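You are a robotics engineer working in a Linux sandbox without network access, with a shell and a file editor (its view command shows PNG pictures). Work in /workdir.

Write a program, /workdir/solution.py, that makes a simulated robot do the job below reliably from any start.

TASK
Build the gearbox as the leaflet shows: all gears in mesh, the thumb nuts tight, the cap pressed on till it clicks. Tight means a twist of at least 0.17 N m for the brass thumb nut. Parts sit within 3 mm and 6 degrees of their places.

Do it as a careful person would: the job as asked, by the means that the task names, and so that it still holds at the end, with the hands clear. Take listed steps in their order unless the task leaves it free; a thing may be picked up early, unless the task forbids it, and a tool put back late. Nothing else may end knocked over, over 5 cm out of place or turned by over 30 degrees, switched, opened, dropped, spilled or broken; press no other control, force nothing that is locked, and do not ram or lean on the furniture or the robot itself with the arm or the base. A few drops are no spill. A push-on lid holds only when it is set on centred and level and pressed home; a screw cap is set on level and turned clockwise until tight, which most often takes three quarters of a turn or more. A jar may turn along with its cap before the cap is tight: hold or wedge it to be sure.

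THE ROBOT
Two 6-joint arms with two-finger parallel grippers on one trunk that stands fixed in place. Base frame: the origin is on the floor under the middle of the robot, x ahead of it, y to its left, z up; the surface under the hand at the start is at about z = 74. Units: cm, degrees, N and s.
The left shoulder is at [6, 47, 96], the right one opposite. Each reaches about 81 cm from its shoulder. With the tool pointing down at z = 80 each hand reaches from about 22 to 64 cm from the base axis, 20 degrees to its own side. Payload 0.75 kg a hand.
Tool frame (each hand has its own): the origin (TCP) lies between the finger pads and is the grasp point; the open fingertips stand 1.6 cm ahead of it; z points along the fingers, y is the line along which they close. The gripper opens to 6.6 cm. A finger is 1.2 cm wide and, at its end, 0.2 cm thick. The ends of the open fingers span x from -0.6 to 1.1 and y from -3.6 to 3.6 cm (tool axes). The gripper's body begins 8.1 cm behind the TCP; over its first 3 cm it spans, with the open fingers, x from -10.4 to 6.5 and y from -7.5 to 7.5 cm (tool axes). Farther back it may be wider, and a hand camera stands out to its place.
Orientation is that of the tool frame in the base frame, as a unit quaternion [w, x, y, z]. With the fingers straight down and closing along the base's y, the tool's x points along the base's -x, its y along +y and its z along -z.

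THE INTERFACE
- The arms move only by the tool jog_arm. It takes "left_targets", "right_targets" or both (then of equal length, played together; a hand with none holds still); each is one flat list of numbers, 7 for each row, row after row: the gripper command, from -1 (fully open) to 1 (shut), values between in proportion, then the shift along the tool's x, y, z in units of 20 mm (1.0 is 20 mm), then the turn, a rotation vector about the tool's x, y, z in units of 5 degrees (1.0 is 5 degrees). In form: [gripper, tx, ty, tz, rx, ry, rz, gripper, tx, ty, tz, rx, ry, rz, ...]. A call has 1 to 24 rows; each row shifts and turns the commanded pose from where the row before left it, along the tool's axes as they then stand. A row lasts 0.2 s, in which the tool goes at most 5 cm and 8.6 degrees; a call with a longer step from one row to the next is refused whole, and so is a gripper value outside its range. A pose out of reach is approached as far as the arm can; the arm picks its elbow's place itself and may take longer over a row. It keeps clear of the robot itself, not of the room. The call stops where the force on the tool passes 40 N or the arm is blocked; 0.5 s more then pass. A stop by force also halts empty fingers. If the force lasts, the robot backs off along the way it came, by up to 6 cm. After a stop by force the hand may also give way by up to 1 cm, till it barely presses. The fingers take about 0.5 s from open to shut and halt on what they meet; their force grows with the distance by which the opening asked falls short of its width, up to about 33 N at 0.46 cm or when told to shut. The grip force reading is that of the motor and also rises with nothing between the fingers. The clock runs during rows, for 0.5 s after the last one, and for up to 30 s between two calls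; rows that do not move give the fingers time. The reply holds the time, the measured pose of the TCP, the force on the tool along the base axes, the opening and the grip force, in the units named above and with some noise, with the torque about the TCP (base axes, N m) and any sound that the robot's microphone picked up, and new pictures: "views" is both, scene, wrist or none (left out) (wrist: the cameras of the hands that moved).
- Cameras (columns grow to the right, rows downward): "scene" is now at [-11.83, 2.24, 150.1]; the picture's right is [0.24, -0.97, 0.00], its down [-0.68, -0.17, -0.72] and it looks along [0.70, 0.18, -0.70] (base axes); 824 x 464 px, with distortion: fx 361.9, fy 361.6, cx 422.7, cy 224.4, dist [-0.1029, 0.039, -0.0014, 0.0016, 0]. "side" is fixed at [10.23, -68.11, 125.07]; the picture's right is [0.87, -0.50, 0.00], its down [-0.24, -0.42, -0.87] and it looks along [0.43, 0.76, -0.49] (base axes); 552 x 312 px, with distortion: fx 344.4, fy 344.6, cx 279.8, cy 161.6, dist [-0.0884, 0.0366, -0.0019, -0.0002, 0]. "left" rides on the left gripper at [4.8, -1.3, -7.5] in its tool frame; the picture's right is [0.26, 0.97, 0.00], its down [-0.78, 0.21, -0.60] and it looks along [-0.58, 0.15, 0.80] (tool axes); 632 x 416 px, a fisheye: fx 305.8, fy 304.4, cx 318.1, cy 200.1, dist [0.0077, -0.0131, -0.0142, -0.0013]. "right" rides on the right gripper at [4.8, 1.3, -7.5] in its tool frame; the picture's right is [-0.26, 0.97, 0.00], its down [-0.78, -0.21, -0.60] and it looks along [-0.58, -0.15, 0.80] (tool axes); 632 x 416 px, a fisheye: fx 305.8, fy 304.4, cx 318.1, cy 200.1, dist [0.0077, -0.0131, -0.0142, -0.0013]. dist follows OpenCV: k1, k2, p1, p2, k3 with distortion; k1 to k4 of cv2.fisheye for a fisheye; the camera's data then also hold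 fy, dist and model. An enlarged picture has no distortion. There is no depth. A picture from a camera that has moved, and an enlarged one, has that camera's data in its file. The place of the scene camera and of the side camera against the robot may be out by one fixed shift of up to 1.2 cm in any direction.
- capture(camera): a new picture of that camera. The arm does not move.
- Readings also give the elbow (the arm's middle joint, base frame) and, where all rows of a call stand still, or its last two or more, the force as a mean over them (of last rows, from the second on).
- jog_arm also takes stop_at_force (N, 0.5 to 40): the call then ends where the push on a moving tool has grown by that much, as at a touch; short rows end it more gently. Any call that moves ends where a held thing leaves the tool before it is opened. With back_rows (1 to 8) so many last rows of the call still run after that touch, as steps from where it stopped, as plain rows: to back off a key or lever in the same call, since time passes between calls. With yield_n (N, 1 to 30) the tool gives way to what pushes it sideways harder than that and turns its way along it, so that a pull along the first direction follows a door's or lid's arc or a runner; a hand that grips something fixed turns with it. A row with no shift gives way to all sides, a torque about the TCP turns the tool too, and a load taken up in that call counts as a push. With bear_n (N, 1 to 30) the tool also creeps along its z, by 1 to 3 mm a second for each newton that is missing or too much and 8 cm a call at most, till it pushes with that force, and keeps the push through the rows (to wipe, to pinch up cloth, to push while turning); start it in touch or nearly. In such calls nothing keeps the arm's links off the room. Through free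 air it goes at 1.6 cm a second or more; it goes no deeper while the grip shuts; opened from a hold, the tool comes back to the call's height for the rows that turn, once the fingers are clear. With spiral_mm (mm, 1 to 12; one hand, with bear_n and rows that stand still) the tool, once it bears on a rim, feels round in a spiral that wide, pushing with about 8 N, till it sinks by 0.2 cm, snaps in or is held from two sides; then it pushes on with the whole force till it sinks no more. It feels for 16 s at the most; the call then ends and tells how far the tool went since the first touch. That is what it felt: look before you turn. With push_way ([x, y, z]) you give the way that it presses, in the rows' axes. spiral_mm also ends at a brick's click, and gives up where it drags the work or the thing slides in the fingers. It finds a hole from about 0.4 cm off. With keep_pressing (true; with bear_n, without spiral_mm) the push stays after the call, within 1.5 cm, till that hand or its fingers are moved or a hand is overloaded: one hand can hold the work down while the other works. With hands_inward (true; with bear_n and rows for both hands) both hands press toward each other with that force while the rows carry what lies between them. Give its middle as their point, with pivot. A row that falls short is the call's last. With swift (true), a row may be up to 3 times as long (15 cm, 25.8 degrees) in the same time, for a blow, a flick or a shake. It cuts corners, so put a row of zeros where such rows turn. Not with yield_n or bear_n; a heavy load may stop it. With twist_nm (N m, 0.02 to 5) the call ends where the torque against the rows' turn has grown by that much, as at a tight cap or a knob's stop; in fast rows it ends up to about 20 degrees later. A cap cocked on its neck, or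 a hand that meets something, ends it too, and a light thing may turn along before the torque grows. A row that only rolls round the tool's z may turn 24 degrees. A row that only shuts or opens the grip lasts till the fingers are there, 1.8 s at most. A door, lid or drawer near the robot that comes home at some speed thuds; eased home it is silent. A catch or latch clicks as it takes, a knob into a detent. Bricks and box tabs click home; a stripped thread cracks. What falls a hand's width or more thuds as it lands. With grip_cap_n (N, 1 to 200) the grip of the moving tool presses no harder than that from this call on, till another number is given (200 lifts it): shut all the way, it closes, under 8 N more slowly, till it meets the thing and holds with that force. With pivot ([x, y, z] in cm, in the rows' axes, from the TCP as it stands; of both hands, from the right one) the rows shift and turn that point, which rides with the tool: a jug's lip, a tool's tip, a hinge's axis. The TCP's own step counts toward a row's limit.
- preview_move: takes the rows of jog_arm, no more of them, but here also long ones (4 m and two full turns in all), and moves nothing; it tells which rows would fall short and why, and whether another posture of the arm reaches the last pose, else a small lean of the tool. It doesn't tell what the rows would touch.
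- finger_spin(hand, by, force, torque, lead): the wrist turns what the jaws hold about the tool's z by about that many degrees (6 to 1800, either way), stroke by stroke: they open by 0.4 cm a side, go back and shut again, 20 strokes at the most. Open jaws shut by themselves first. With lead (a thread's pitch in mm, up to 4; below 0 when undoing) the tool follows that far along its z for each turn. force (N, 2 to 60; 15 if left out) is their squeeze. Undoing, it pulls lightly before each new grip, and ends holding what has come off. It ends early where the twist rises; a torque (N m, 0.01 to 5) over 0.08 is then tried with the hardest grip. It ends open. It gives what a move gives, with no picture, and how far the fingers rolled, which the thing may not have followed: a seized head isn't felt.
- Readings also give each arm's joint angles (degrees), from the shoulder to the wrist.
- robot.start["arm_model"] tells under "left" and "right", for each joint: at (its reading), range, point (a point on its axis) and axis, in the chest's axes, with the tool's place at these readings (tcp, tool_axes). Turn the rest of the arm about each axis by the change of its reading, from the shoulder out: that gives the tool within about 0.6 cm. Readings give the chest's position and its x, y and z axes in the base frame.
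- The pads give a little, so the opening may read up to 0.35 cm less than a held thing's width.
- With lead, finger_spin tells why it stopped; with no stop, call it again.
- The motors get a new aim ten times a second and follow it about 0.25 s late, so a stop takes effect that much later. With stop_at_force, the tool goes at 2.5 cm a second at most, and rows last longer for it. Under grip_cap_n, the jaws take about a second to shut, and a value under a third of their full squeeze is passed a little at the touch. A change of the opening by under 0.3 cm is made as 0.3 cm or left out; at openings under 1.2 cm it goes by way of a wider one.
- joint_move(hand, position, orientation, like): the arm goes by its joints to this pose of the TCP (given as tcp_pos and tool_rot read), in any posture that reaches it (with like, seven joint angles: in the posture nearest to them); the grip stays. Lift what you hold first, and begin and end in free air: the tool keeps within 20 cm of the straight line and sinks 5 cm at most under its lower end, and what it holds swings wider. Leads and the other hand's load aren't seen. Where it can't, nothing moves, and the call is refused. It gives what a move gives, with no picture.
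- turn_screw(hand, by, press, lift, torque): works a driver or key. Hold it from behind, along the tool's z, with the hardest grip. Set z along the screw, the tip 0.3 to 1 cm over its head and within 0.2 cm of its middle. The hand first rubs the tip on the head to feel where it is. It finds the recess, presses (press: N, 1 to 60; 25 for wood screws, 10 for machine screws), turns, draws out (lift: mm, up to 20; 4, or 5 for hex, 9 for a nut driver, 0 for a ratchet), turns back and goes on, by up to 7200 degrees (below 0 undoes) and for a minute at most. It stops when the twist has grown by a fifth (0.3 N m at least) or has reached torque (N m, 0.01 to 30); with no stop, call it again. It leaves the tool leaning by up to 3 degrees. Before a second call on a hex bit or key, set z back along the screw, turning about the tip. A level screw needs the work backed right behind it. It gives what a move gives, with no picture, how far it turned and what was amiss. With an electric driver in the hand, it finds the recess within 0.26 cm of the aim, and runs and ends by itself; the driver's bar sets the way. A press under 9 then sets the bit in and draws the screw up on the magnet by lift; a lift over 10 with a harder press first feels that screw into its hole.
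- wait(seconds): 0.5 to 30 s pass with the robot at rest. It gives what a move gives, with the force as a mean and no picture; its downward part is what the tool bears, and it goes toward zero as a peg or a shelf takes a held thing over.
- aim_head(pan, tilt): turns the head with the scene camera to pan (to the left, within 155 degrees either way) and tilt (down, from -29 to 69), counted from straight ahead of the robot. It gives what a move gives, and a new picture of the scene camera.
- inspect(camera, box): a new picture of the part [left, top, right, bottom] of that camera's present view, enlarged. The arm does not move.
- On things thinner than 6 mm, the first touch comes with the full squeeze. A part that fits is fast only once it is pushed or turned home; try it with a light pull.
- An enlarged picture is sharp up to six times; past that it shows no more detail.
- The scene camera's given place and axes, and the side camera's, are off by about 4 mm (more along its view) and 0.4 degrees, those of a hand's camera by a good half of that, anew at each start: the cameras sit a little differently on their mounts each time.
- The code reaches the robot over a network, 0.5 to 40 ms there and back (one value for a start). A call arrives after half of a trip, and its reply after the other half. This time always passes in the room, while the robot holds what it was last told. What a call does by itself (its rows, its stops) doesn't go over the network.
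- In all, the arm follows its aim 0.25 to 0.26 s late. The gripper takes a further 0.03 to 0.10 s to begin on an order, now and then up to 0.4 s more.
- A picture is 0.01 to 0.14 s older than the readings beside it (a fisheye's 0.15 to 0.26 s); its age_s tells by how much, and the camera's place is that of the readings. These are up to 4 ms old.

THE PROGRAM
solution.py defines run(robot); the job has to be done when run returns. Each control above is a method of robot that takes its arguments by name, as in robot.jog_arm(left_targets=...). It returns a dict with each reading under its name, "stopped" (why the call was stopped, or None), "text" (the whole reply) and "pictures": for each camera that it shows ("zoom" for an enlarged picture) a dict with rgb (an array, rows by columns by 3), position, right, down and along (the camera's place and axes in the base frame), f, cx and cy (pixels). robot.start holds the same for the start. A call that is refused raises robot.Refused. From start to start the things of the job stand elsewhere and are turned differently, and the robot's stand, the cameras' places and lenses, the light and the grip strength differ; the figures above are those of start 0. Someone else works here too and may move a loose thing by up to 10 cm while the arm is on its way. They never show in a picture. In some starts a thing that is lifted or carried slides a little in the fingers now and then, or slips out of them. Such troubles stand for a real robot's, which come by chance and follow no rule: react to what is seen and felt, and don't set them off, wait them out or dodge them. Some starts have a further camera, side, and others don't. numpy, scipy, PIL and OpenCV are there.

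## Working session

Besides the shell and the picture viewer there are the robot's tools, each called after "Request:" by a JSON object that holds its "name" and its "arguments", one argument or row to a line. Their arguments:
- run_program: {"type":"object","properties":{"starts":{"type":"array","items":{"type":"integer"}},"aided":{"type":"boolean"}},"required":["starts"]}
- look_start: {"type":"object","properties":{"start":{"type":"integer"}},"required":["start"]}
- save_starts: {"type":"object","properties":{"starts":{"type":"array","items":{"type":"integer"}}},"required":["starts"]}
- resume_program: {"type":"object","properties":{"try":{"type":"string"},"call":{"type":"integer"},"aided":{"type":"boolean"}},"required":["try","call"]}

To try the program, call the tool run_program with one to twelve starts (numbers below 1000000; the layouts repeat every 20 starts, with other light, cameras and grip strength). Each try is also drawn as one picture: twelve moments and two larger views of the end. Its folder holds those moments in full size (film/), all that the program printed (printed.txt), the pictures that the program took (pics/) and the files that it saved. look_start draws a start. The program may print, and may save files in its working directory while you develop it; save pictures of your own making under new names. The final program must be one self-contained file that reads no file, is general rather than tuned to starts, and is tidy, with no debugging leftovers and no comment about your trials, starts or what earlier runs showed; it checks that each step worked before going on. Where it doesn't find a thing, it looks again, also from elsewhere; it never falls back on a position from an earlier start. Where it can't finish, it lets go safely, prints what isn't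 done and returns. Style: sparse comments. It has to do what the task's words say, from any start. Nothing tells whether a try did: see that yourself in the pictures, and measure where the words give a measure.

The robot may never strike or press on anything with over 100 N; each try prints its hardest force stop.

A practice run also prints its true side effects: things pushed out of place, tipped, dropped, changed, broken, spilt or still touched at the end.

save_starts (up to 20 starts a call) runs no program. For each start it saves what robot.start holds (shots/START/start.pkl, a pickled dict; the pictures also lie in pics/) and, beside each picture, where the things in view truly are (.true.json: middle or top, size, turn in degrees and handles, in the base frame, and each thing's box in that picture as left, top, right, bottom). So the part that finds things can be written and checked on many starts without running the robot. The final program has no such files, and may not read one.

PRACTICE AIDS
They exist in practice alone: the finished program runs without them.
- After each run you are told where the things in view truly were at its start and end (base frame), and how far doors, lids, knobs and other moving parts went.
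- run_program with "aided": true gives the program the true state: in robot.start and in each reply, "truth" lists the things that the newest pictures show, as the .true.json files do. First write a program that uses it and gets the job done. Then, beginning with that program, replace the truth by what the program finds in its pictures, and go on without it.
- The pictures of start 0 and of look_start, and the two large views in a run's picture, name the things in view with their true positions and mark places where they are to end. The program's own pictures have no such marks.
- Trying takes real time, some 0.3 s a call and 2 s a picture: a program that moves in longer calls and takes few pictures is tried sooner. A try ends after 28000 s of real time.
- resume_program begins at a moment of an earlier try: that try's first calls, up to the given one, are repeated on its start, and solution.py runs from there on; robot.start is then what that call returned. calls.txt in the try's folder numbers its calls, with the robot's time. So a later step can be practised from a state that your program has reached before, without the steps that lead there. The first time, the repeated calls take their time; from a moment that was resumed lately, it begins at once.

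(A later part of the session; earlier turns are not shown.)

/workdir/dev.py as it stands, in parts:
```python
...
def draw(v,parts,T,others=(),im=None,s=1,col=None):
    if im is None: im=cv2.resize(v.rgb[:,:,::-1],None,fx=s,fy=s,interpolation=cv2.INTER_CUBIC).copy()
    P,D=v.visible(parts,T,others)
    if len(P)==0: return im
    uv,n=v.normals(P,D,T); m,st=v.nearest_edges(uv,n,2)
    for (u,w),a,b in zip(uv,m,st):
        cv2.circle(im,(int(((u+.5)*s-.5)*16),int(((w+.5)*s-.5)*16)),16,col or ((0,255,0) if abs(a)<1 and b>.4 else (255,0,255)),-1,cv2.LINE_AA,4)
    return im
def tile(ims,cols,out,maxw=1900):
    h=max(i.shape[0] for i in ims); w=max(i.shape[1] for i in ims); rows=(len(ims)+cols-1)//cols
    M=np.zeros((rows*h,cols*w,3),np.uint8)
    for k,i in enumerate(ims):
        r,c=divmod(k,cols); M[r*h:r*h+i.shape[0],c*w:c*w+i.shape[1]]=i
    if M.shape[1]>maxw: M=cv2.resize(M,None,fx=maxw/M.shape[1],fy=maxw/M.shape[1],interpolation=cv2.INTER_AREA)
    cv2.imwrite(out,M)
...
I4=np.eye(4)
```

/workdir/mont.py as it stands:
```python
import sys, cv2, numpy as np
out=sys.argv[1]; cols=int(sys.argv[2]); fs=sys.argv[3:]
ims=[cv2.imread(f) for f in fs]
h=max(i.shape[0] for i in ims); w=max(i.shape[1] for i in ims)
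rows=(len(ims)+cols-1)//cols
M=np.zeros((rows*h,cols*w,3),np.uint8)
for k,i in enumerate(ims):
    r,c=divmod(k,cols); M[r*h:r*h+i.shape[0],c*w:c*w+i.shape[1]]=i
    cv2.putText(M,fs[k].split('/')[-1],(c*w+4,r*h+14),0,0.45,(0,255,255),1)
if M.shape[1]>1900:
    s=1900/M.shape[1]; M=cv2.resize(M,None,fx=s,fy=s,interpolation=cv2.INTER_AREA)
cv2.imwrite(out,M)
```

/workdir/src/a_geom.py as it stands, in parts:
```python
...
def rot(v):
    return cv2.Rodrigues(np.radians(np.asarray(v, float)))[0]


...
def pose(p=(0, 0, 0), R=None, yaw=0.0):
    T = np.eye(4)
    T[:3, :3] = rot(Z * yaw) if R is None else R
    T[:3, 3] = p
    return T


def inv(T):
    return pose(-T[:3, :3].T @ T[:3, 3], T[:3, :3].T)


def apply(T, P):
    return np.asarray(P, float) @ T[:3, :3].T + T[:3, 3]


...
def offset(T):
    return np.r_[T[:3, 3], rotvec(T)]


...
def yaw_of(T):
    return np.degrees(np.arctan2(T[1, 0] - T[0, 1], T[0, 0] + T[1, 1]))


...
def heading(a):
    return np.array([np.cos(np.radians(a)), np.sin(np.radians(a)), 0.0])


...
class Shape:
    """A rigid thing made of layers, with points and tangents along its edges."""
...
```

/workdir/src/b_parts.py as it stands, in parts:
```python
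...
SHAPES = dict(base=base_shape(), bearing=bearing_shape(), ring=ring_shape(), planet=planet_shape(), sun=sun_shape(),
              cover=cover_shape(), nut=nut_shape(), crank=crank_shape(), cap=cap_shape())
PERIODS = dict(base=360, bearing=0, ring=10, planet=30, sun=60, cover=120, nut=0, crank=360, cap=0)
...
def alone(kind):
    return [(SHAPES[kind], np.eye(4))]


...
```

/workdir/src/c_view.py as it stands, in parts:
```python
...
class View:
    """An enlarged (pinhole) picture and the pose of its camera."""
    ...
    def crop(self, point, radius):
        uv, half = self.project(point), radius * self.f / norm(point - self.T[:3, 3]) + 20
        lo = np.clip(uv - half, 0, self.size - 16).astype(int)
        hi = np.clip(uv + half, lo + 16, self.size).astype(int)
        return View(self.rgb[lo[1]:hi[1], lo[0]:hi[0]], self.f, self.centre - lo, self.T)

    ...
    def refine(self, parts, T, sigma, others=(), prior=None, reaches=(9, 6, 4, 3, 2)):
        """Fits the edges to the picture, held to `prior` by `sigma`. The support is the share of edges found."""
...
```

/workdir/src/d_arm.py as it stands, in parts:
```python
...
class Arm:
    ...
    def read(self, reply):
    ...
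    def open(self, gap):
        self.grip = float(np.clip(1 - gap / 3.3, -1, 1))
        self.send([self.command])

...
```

View /workdir/runs/036_start105/film.png

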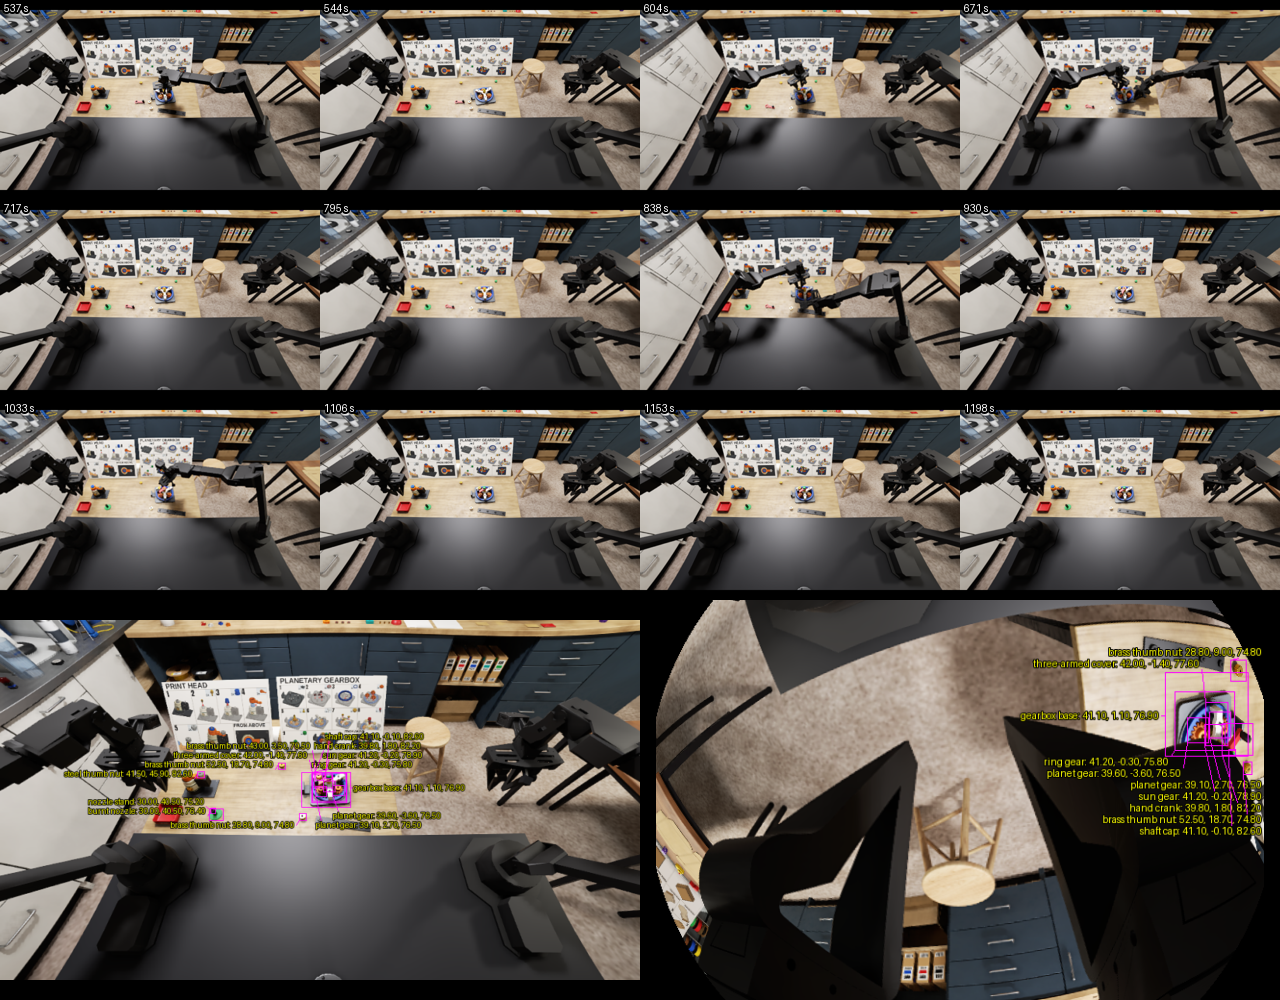

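```bash
cd /workdir; ls runs/036_start105/s/*.jpg | tr '\n' ' ' | sed 's#runs/036_start105/s/##g'; python3 mont.py v/m.png 3 runs/036_start105/s/{0778_msun,0796_mcrank,0936_msun,0950_mcap,0964_mcap,0934_hand}.jpg; awk '$1>=785 && $1<=796 || $1>=936 && $1<=950' runs/036_start105/log.txt | cut -c1-200
```

```text
0545_spot.jpg 0558_hand.jpg 0560_base.jpg 0574_base.jpg 0574_mnut.jpg 0577_base.jpg 0580_base.jpg 0634_base.jpg 0652_base.jpg 0652_mnut.jpg 0655_base.jpg 0658_base.jpg 0680_base.jpg 0707_base.jpg 0707_mnut.jpg 0710_base.jpg 0713_base.jpg 0732_base.jpg 0761_base.jpg 0761_mnut.jpg 0764_spot.jpg 0776_hand.jpg 0778_base.jpg 0778_msun.jpg 0796_base.jpg 0796_mcrank.jpg 0811_base.jpg 0811_mcrank.jpg 0815_spot.jpg 0827_hand.jpg 0829_base.jpg 0829_msun.jpg 0841_hand.jpg 0843_base.jpg 0843_msun.jpg 0855_hand.jpg 0857_base.jpg 0857_msun.jpg 0872_hand.jpg 0874_base.jpg 0874_msun.jpg 0890_hand.jpg 0892_base.jpg 0892_msun.jpg 0907_hand.jpg 0926_spot.jpg 0934_hand.jpg 0936_base.jpg 0936_msun.jpg 0950_base.jpg 0950_mcap.jpg 0964_base.jpg 0964_mcap.jpg 0978_base.jpg 0978_mcap.jpg 0992_base.jpg 0992_mcap.jpg 1006_base.jpg 1006_mcap.jpg 785 907  dip [0.15 0.91 0.2 ]
786 908    lower 0.0 [ 0.98 -0.8   9.08] [-3.9, 5.9, 6.4]
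787 909    lower 0.0 [ 0.39 -0.51  7.27] [4.9, -7.8, 8.6]
788 910    lower 0.0 [ 0.28 -0.54  6.9 ] [2.1, -4.3, 10.9]
789 911    lower 3.0 [-0.14 -0.52  6.  ] [1.9, -3.3, 8.6]
790 912    lower 6.0 [-0.47  0.26  2.94] [1.5, -3.0, 10.2]
791 913    lower 6.0 [-0.62  0.22  2.55] [-9.1, 12.3, 13.4]
796 917  base 0.56 [ 0.01  0.02 -0.01]
796 917  measure crank 0.34 [ 0.01 -0.03 -0.    0.38  0.21  1.09]
796 917   TRUE hand crank [38.8, 0.9, 82.5] 152.0 tilt 16 [79.9, 85.1]
796 917 SETBACK the crank is not on its seat
936 1080  base 0.5 [0.02 0.   0.1 ]
936 1080  measure sun 0.34 [ 0.01  0.01  0.    0.24 -0.49 -0.18]
937 1085    line [-0.77  0.89] 12.0
938 1086    line [-1.53  0.38] 10.8
939 1086    line [-1.66  0.12] 10.8
940 1087    line [-0.49 -1.11] 10.8
941 1088    line [-0.37 -1.25] 10.6
942 1088    line [-0.09 -0.55] 8.7
944 1090  dip [-0.08  0.45 -1.94]
945 1091    lower 0.0 [-0.04  0.24 -0.49] [-4.2, -5.1, 2.6]
950 1095  base 0.54 [ 0.03 -0.01 -0.06]
950 1095  measure cap 0.17 [ 0.01 -0.02  0.55  0.2   0.05 -0.  ]
950 1095   TRUE shaft cap [41.1, -0.1, 82.6] 148.0 tilt 7 [81.7, 83.5]
950 1095 SETBACK the cap is not on its seat
```

View /workdir/v/m.png

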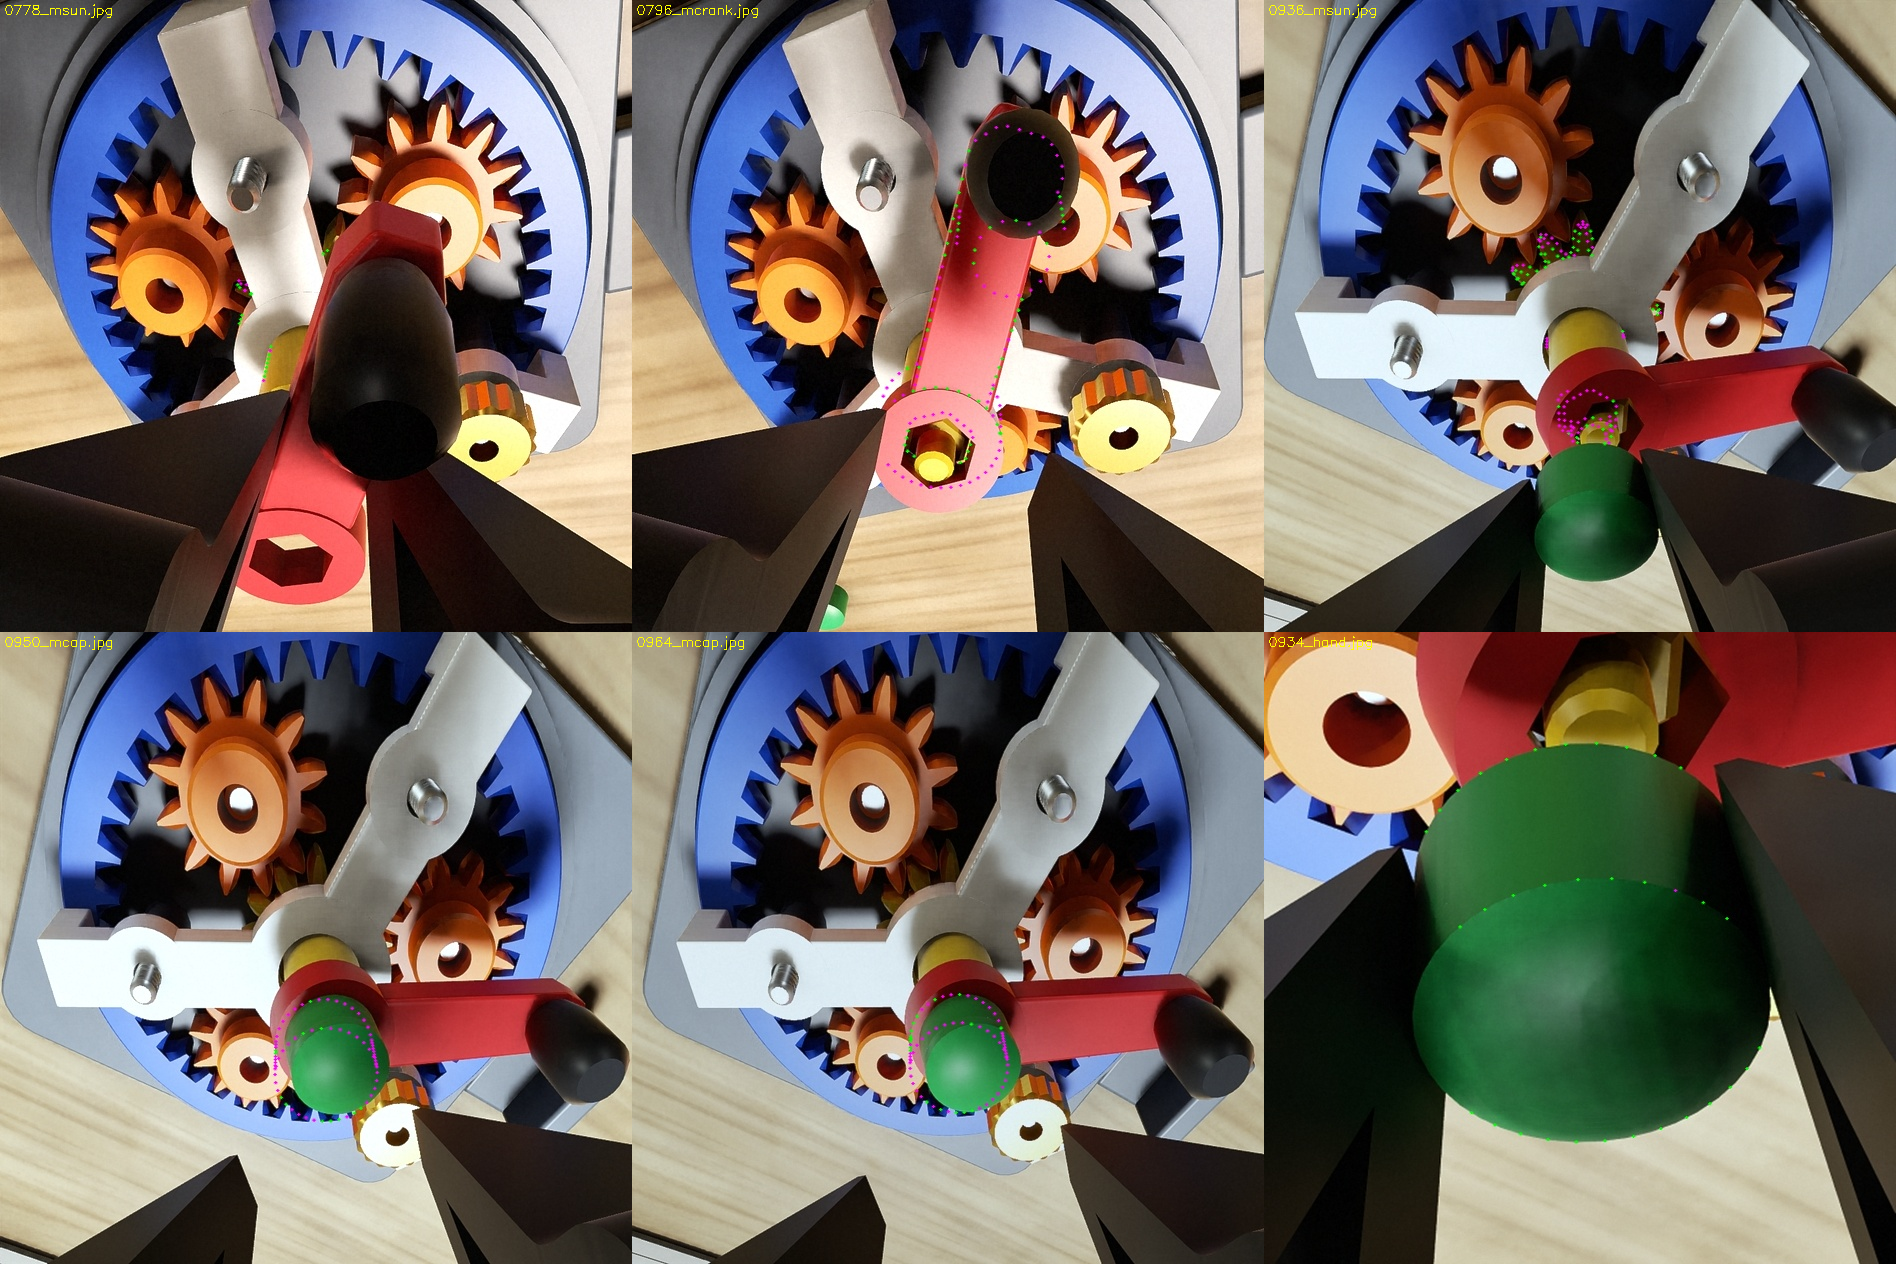

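```bash
cd /workdir; cat >> dev.py <<'E'
def loadpk(f):
    d,T=pickle.load(open(f,'rb')); v=View(cv2.imdecode(d['rgb'],1),d['f'],d['centre'],d['T'])
    v.masked=np.unpackbits(d['masked'])[:v.masked.size].reshape(v.masked.shape); return v,T
E
cat > t20.py <<'E'
exec(open('dev.py').read())
R='runs/036_start105/s/'
ims=[]
for n,kind,z in (('0796','crank',6.7),('0811','crank',6.7),('0950','cap',7.7),('0964','cap',7.7)):
    v,B=loadpk(R+n+'_base.pk'); v2,T0=loadpk(R+n+'_m'+kind+'.pk'); v=v2
    seat=pose((B@pose(z*Z))[:3,3],yaw=yaw_of(T0))
    t=time.time()
    tilts=[(0,0,0)]+[a*heading(b) for a,k in((8,6),(16,6)) for b in np.arange(k)*360/k]
    guesses=[seat@pose(l*Z,rot(t_)) for l in np.arange(0,1.1,0.25) for t_ in tilts]
    fits=[v.refine(alone(kind),T,[0.08,0.08,0.5,4,4,5 if PERIODS[kind] else .01]) for T in guesses]
    fits.sort(key=lambda f:-f.support)
    print(n,kind,time.time()-t,[(round(f.support,2),offset(inv(seat)@f.T).round(2).tolist()) for f in fits[:3]])
    ims.append(draw(v,alone(kind),fits[0].T))
HEX=Shape(0.08,*SHAPES['sun'].layers[2:])
for n in ('0574','0577','0652','0707','0761'):
    v,B=loadpk(R+n+'_base.pk'); S=B@pose(1.3*Z); S=pose(S[:3,3])
    H=Shape(0.06,*SHAPES['sun'].layers[3:])
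    fits=[v.refine([(H,I4)],S@pose(yaw=a),[0.05,0.05,0.03,.6,.6,5]) for a in range(0,60,5)]
    print(n,[(round(f.support,2),round(yaw_of(f.T))) for f in fits])
    f=max(fits,key=lambda f:f.support); c=v.crop(apply(S,6.3*Z),1.2); ims.append(draw(c,[(H,I4)],f.T,s=4))
tile(ims,3,'v/m.png')
E
python3 t20.py; grep -n "TRUE sun" runs/027_start105/log.txt | tail -2
```

```text
0796 crank 0.39653682708740234 [(np.float64(0.43), [-0.05, 0.06, 0.85, 6.78, 14.02, -0.51]), (np.float64(0.42), [0.0, 0.06, 0.91, 7.23, 14.99, -0.49]), (np.float64(0.42), [-0.02, -0.06, 0.89, -7.58, 13.83, 0.53])]
0811 crank 0.3989431858062744 [(np.float64(0.45), [0.01, -0.01, 0.91, -6.79, 13.79, 0.77]), (np.float64(0.44), [0.07, -0.02, 0.98, -7.95, 14.71, 0.62]), (np.float64(0.39), [0.02, -0.01, 0.83, -1.46, 8.0, 1.12])]
0950 cap 0.25960588455200195 [(np.float64(0.51), [-0.01, 0.06, 0.37, -8.01, -1.29, 0.07]), (np.float64(0.47), [-0.04, 0.02, 0.45, -8.26, -1.0, 0.07]), (np.float64(0.43), [-0.07, 0.02, 0.66, -6.42, -1.51, 0.12])]
0964 cap 0.26059508323669434 [(np.float64(0.52), [-0.02, 0.06, 0.38, -8.13, -1.46, 0.09]), (np.float64(0.44), [-0.05, 0.08, 0.77, 7.63, -13.71, -0.03]), (np.float64(0.44), [-0.02, 0.01, 0.47, -8.93, -2.33, 0.16])]
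0574 [(0.0, 0), (0.0, 5), (0.0, 10), (0.0, 15), (0.0, 20), (0.0, 25), (0.0, 30), (0.0, 35), (0.0, 40), (0.0, 45), (0.0, 50), (0.0, 55)]
0577 [(0.0, 0), (0.0, 5), (0.0, 10), (0.0, 15), (0.0, 20), (0.0, 25), (0.0, 30), (0.0, 35), (0.0, 40), (0.0, 45), (0.0, 50), (0.0, 55)]
0652 [(0.0, 0), (0.0, 5), (0.0, 10), (0.0, 15), (0.0, 20), (0.0, 25), (0.0, 30), (0.0, 35), (0.0, 40), (0.0, 45), (0.0, 50), (0.0, 55)]
0707 [(0.0, 0), (0.0, 5), (0.0, 10), (0.0, 15), (0.0, 20), (0.0, 25), (0.0, 30), (0.0, 35), (0.0, 40), (0.0, 45), (0.0, 50), (0.0, 55)]
0761 [(np.float64(0.08), 0), (np.float64(0.09), 5), (np.float64(0.12), 10), (np.float64(0.15), 15), (np.float64(0.18), 20), (np.float64(0.12), 25), (np.float64(0.13), 29), (np.float64(0.16), 34), (np.float64(0.2), 40), (np.float64(0.19), 43), (np.float64(0.11), 49), (np.float64(0.07), 55)]
150:499 504   TRUE sun gear [40.1, -0.1, 78.9] 12.0 tilt 1 [75.2, 82.6]
```

View /workdir/v/m.png

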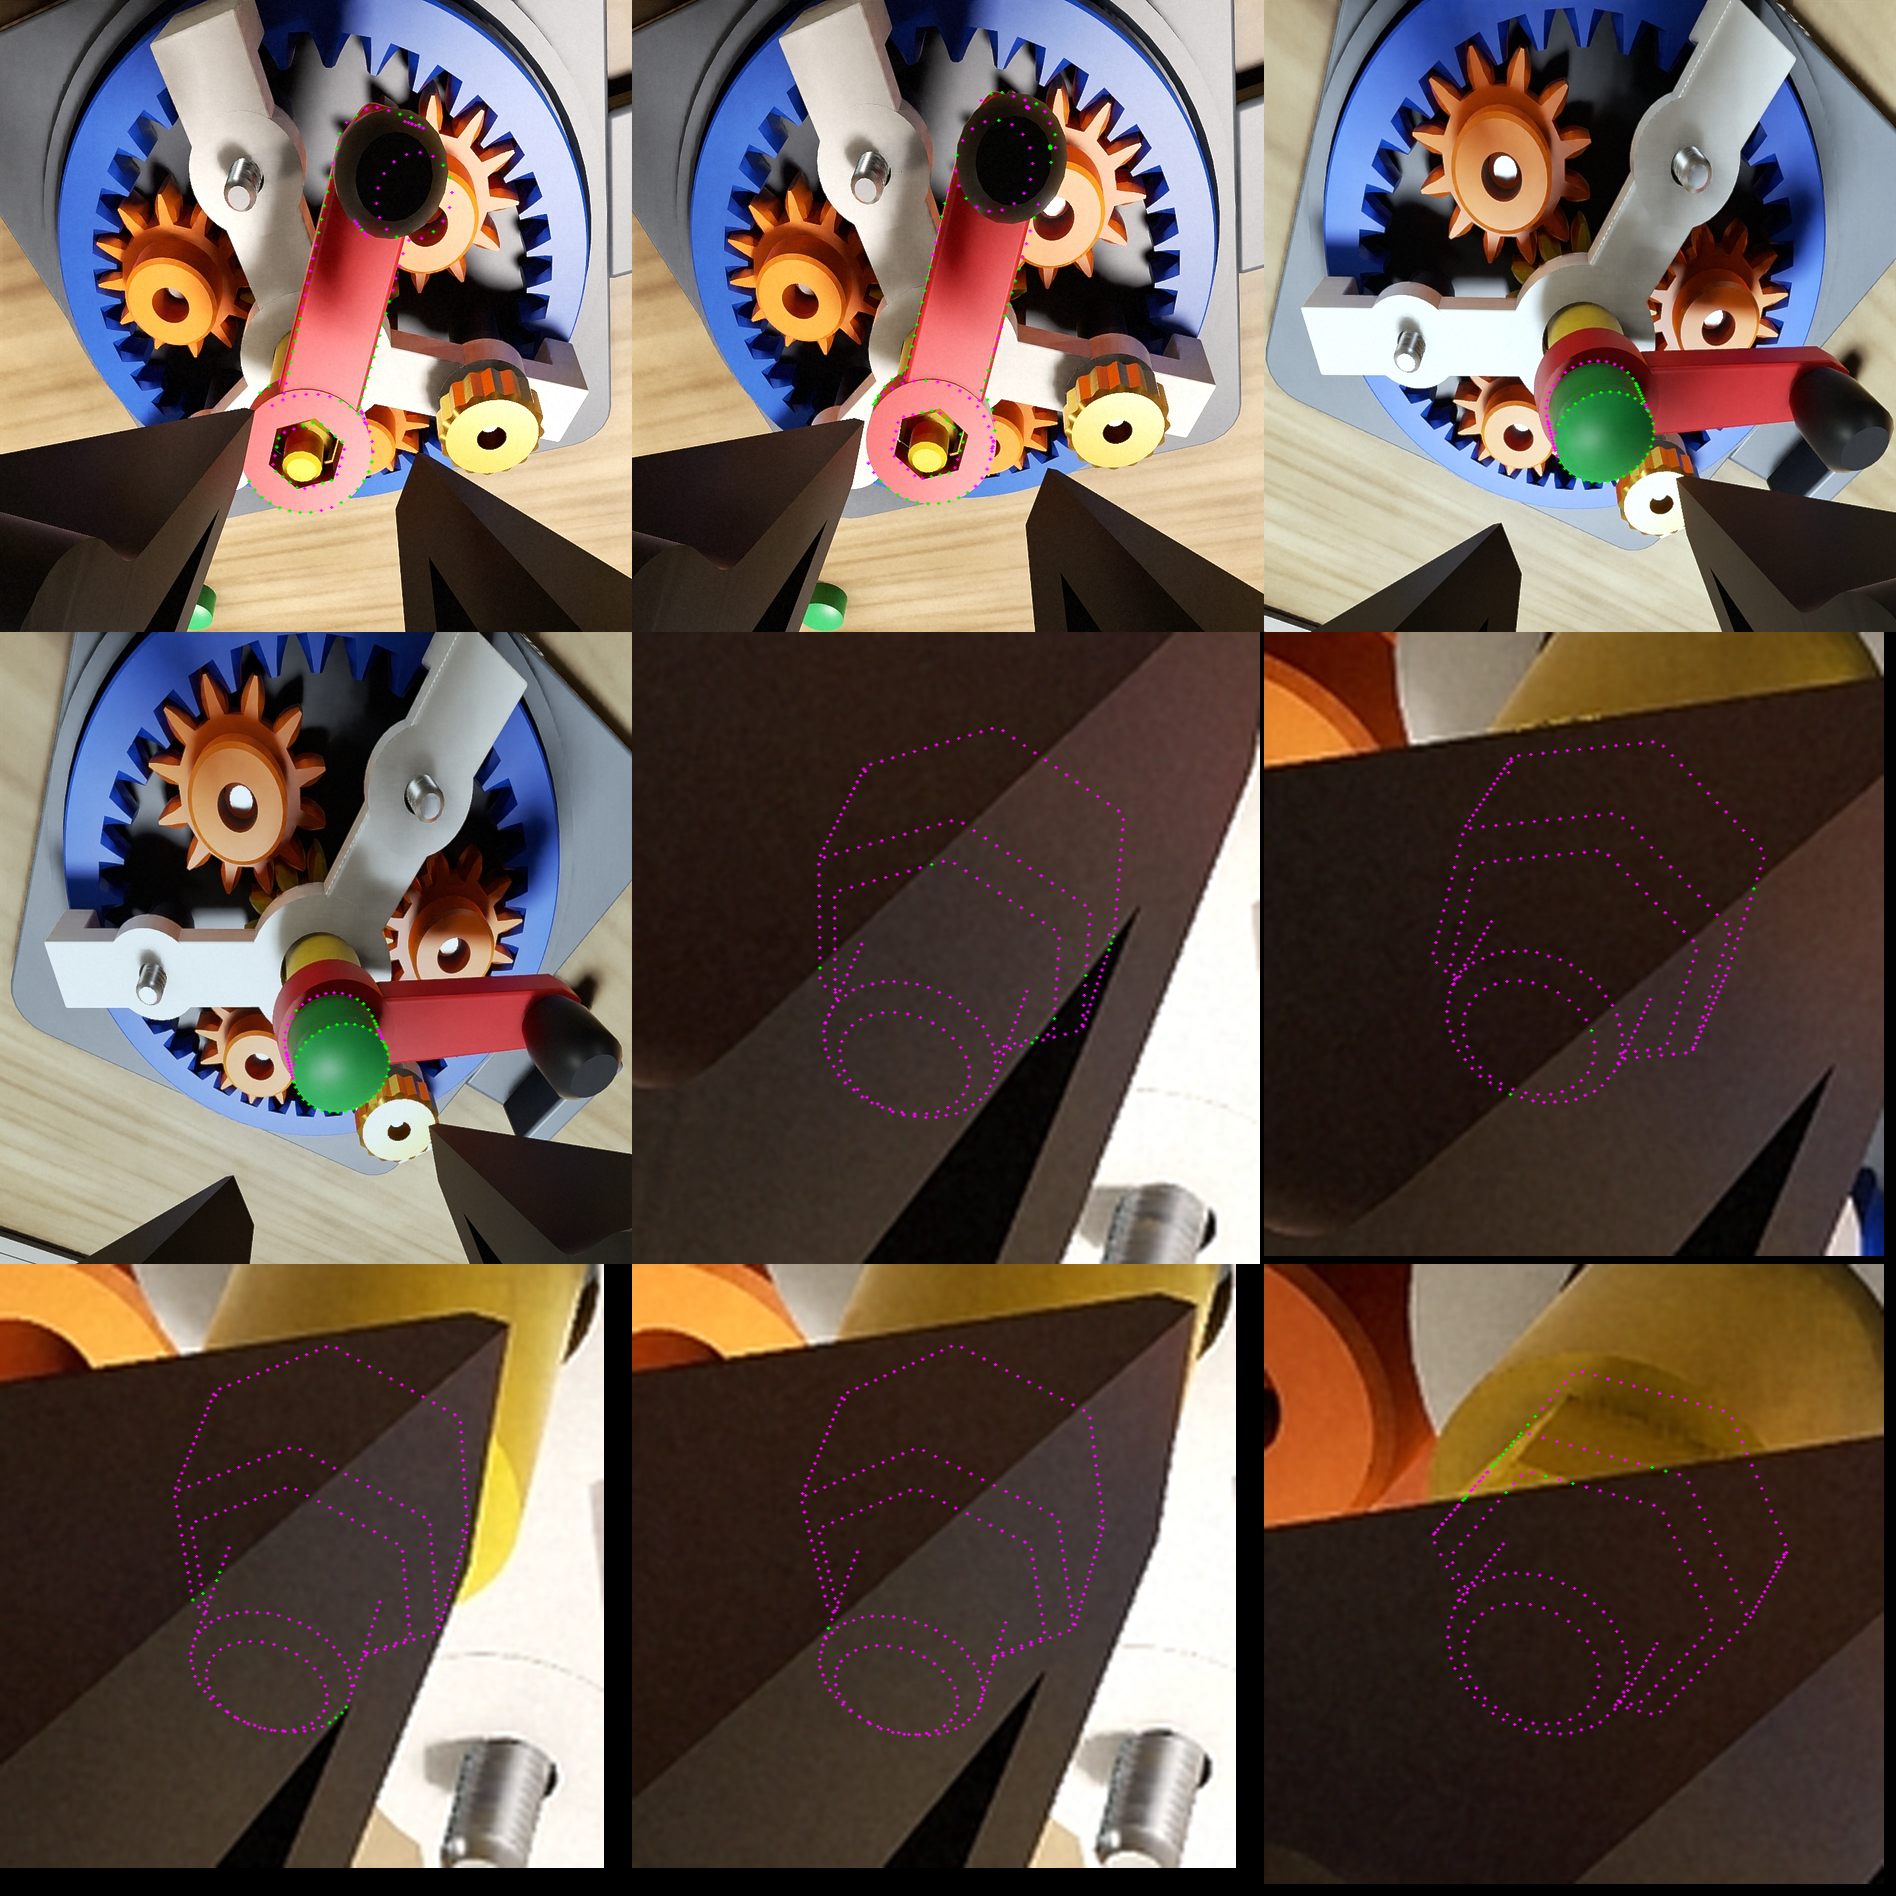

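```bash
cd /workdir; ls runs/027_start105/s/*.pk runs/028_start105/s/*.pk | sed 's#runs/##; s#_start105/s##' | tr '\n' ' '; cat > t21.py <<'E'
exec(open('dev.py').read())
ims=[]
H=Shape(0.06,*SHAPES['sun'].layers[3:])
for f in sys.argv[1:]:
    v,B=loadpk(f); S=pose((B@pose(1.3*Z))[:3,3]) if 'base' in f else pose(B[:3,3],B[:3,:3]@rot(-Z*yaw_of(B)))
    fits=[v.refine([(H,I4)],S@pose(yaw=a),[0.05,0.05,0.03,.6,.6,5]) for a in range(0,60,5)]
    print(f[-18:],[(round(float(f.support),2),round(yaw_of(f.T))) for f in fits])
    f=max(fits,key=lambda f:f.support); c=v.crop(apply(S,6.3*Z),1.2); ims.append(cv2.resize(draw(c,[(H,I4)],f.T,s=3),(500,500)))
tile(ims,3,'v/m.png')
E
python3 t21.py runs/027_start105/s/0499_base.pk $(ls runs/027_start105/s/*_spot.pk | tail -2 | head -1) $(ls runs/027_start105/s/04[789]*_hand.pk | tail -1) $(ls runs/028_start105/s/05[012]*_base.pk); grep "TRUE sun" runs/02[78]_start105/log.txt
```

```text
027/0338_spot.pk 027/0345_hand.pk 027/0347_base.pk 027/0366_base.pk 027/0366_mring.pk 027/0369_spot.pk 027/0383_hand.pk 027/0385_base.pk 027/0385_mring.pk 027/0403_base.pk 027/0403_mplanet.pk 027/0406_spot.pk 027/0417_hand.pk 027/0419_base.pk 027/0419_mring.pk 027/0434_base.pk 027/0434_mplanet.pk 027/0437_spot.pk 027/0449_hand.pk 027/0451_base.pk 027/0451_mring.pk 027/0469_base.pk 027/0469_mplanet.pk 027/0472_spot.pk 027/0479_hand.pk 027/0481_base.pk 027/0481_mplanet.pk 027/0499_base.pk 027/0499_msun.pk 027/0503_spot.pk 027/0517_hand.pk 027/0519_base.pk 027/0534_base.pk 027/0534_mcover.pk 027/0550_base.pk 027/0550_mcover.pk 027/0564_base.pk 027/0564_mcover.pk 027/0581_base.pk 027/0581_mcover.pk 028/0503_spot.pk 028/0510_hand.pk 028/0512_base.pk 028/0527_base.pk 028/0527_mcover.pk 028/0531_spot.pk 028/0543_hand.pk 028/0545_base.pk 028/0555_hand.pk 105/s/0499_base.pk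 [(0.25, -1), (0.24, 5), (0.22, 10), (0.25, 15), (0.26, 20), (0.25, 25), (0.21, 30), (0.25, 35), (0.34, 41), (0.4, 44), (0.26, 50), (0.25, 56)]
105/s/0472_spot.pk [(0.82, 9), (0.83, 9), (0.83, 10), (0.83, 10), (0.82, 11), (0.52, 19), (0.44, 29), (0.46, 36), (0.44, 40), (0.44, 46), (0.47, 51), (0.62, 64)]
105/s/0479_hand.pk [(0.4, 0), (0.39, 4), (0.39, 10), (0.37, 16), (0.41, 21), (0.44, 26), (0.69, 40), (0.72, 41), (0.73, 42), (0.72, 42), (0.72, 43), (0.66, 44)]
105/s/0512_base.pk [(0.1, 0), (0.09, 5), (0.09, 10), (0.1, 15), (0.09, 20), (0.1, 25), (0.1, 30), (0.09, 35), (0.08, 40), (0.09, 45), (0.08, 50), (0.08, 55)]
105/s/0527_base.pk [(0.22, 1), (0.25, 6), (0.24, 10), (0.22, 15), (0.2, 20), (0.2, 25), (0.21, 30), (0.22, 35), (0.25, 41), (0.25, 44), (0.23, 48), (0.19, 56)]
runs/027_start105/log.txt:499 504   TRUE sun gear [40.1, -0.1, 78.9] 12.0 tilt 1 [75.2, 82.6]
```

View /workdir/v/m.png

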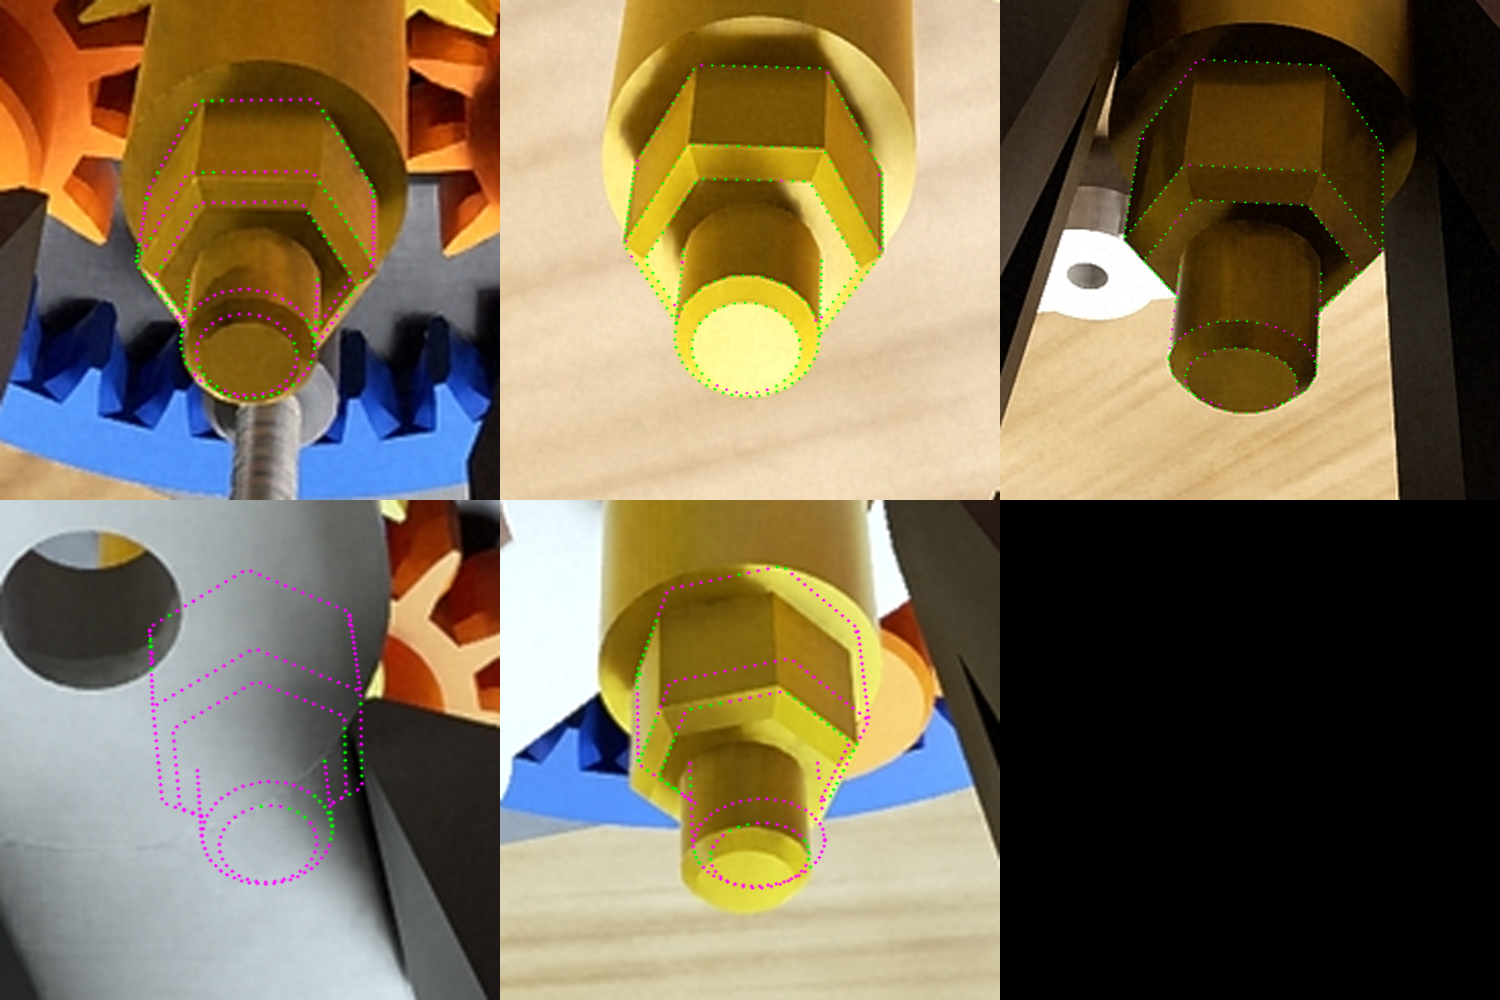

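```bash
cd /workdir; cat > t22.py <<'E'
exec(open('dev.py').read())
ims=[]
for f in ('0764_spot','0776_hand'):
    v,T=loadpk('runs/036_start105/s/'+f+'.pk'); c=v.crop(apply(T,0.9*Z),1.6); ims.append(cv2.resize(draw(c,alone('crank'),T,s=4),(700,700)))
tile(ims,2,'v/m.png')
E
python3 t22.py
```

```text
(no output)
```

View /workdir/v/m.png

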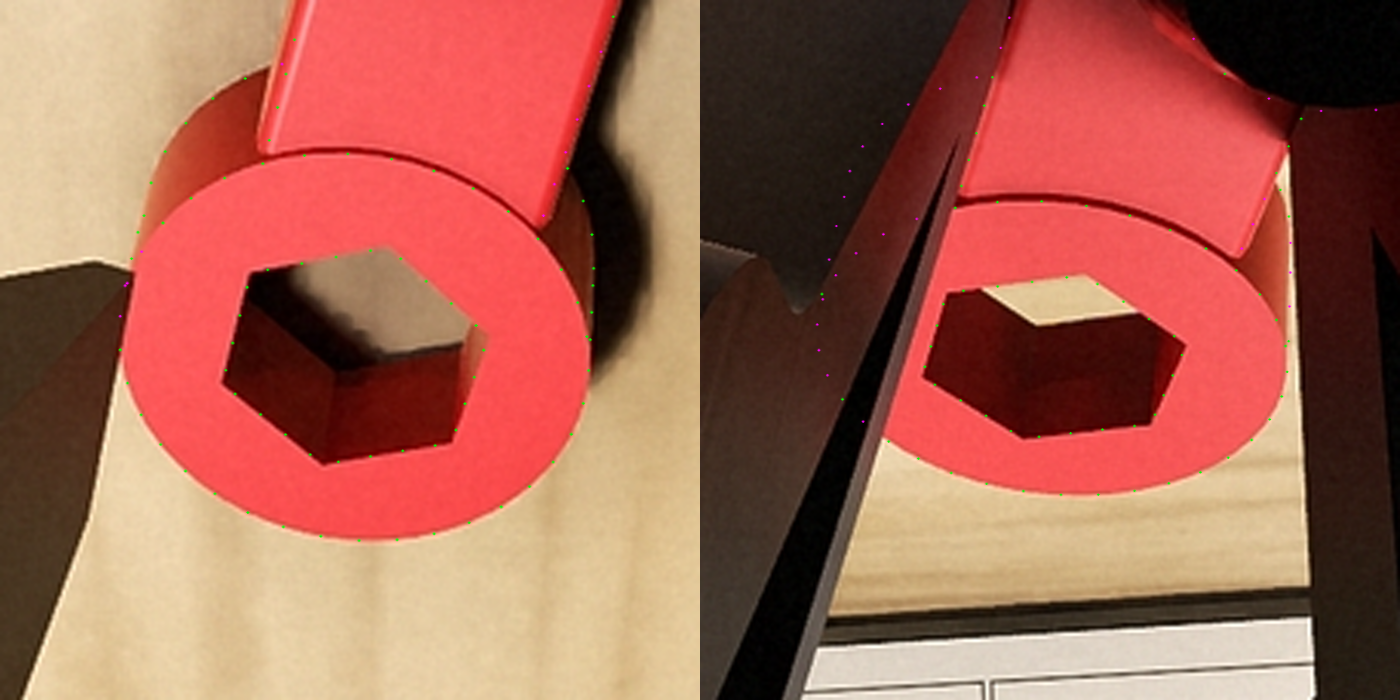

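```bash
cd /workdir; ls runs/036_start105 runs/036_start105/pics | head -30; cat > t22.py <<'E'
exec(open('dev.py').read())
ims=[]
for f in ('0796','0829','0892','0936','0950','1006'):
    v,B=loadpk('runs/036_start105/s/'+f+'_base.pk'); c=v.crop(apply(B,7.6*Z),1.6); ims.append(cv2.resize(np.uint8(255*(c.rgb[:,:,::-1]/255)**.6),(600,600),interpolation=cv2.INTER_CUBIC))
tile(ims,3,'v/m.png')
E
python3 t22.py
```

```text
runs/036_start105:
calls.txt
cp_0761_nut.pkl
cp_0811_crank.pkl
film
film.png
log.txt
pics
printed.txt
s
solution.py

runs/036_start105/pics:
1000_zoom.json
1000_zoom.png
1002_zoom.json
1002_zoom.png
1016_zoom.json
1016_zoom.png
1021_scene.json
1021_scene.png
1022_zoom.json
1022_zoom.png
1023_zoom.json
1023_zoom.png
1024_zoom.json
1024_zoom.png
1025_zoom.json
1025_zoom.png
1026_zoom.json
```

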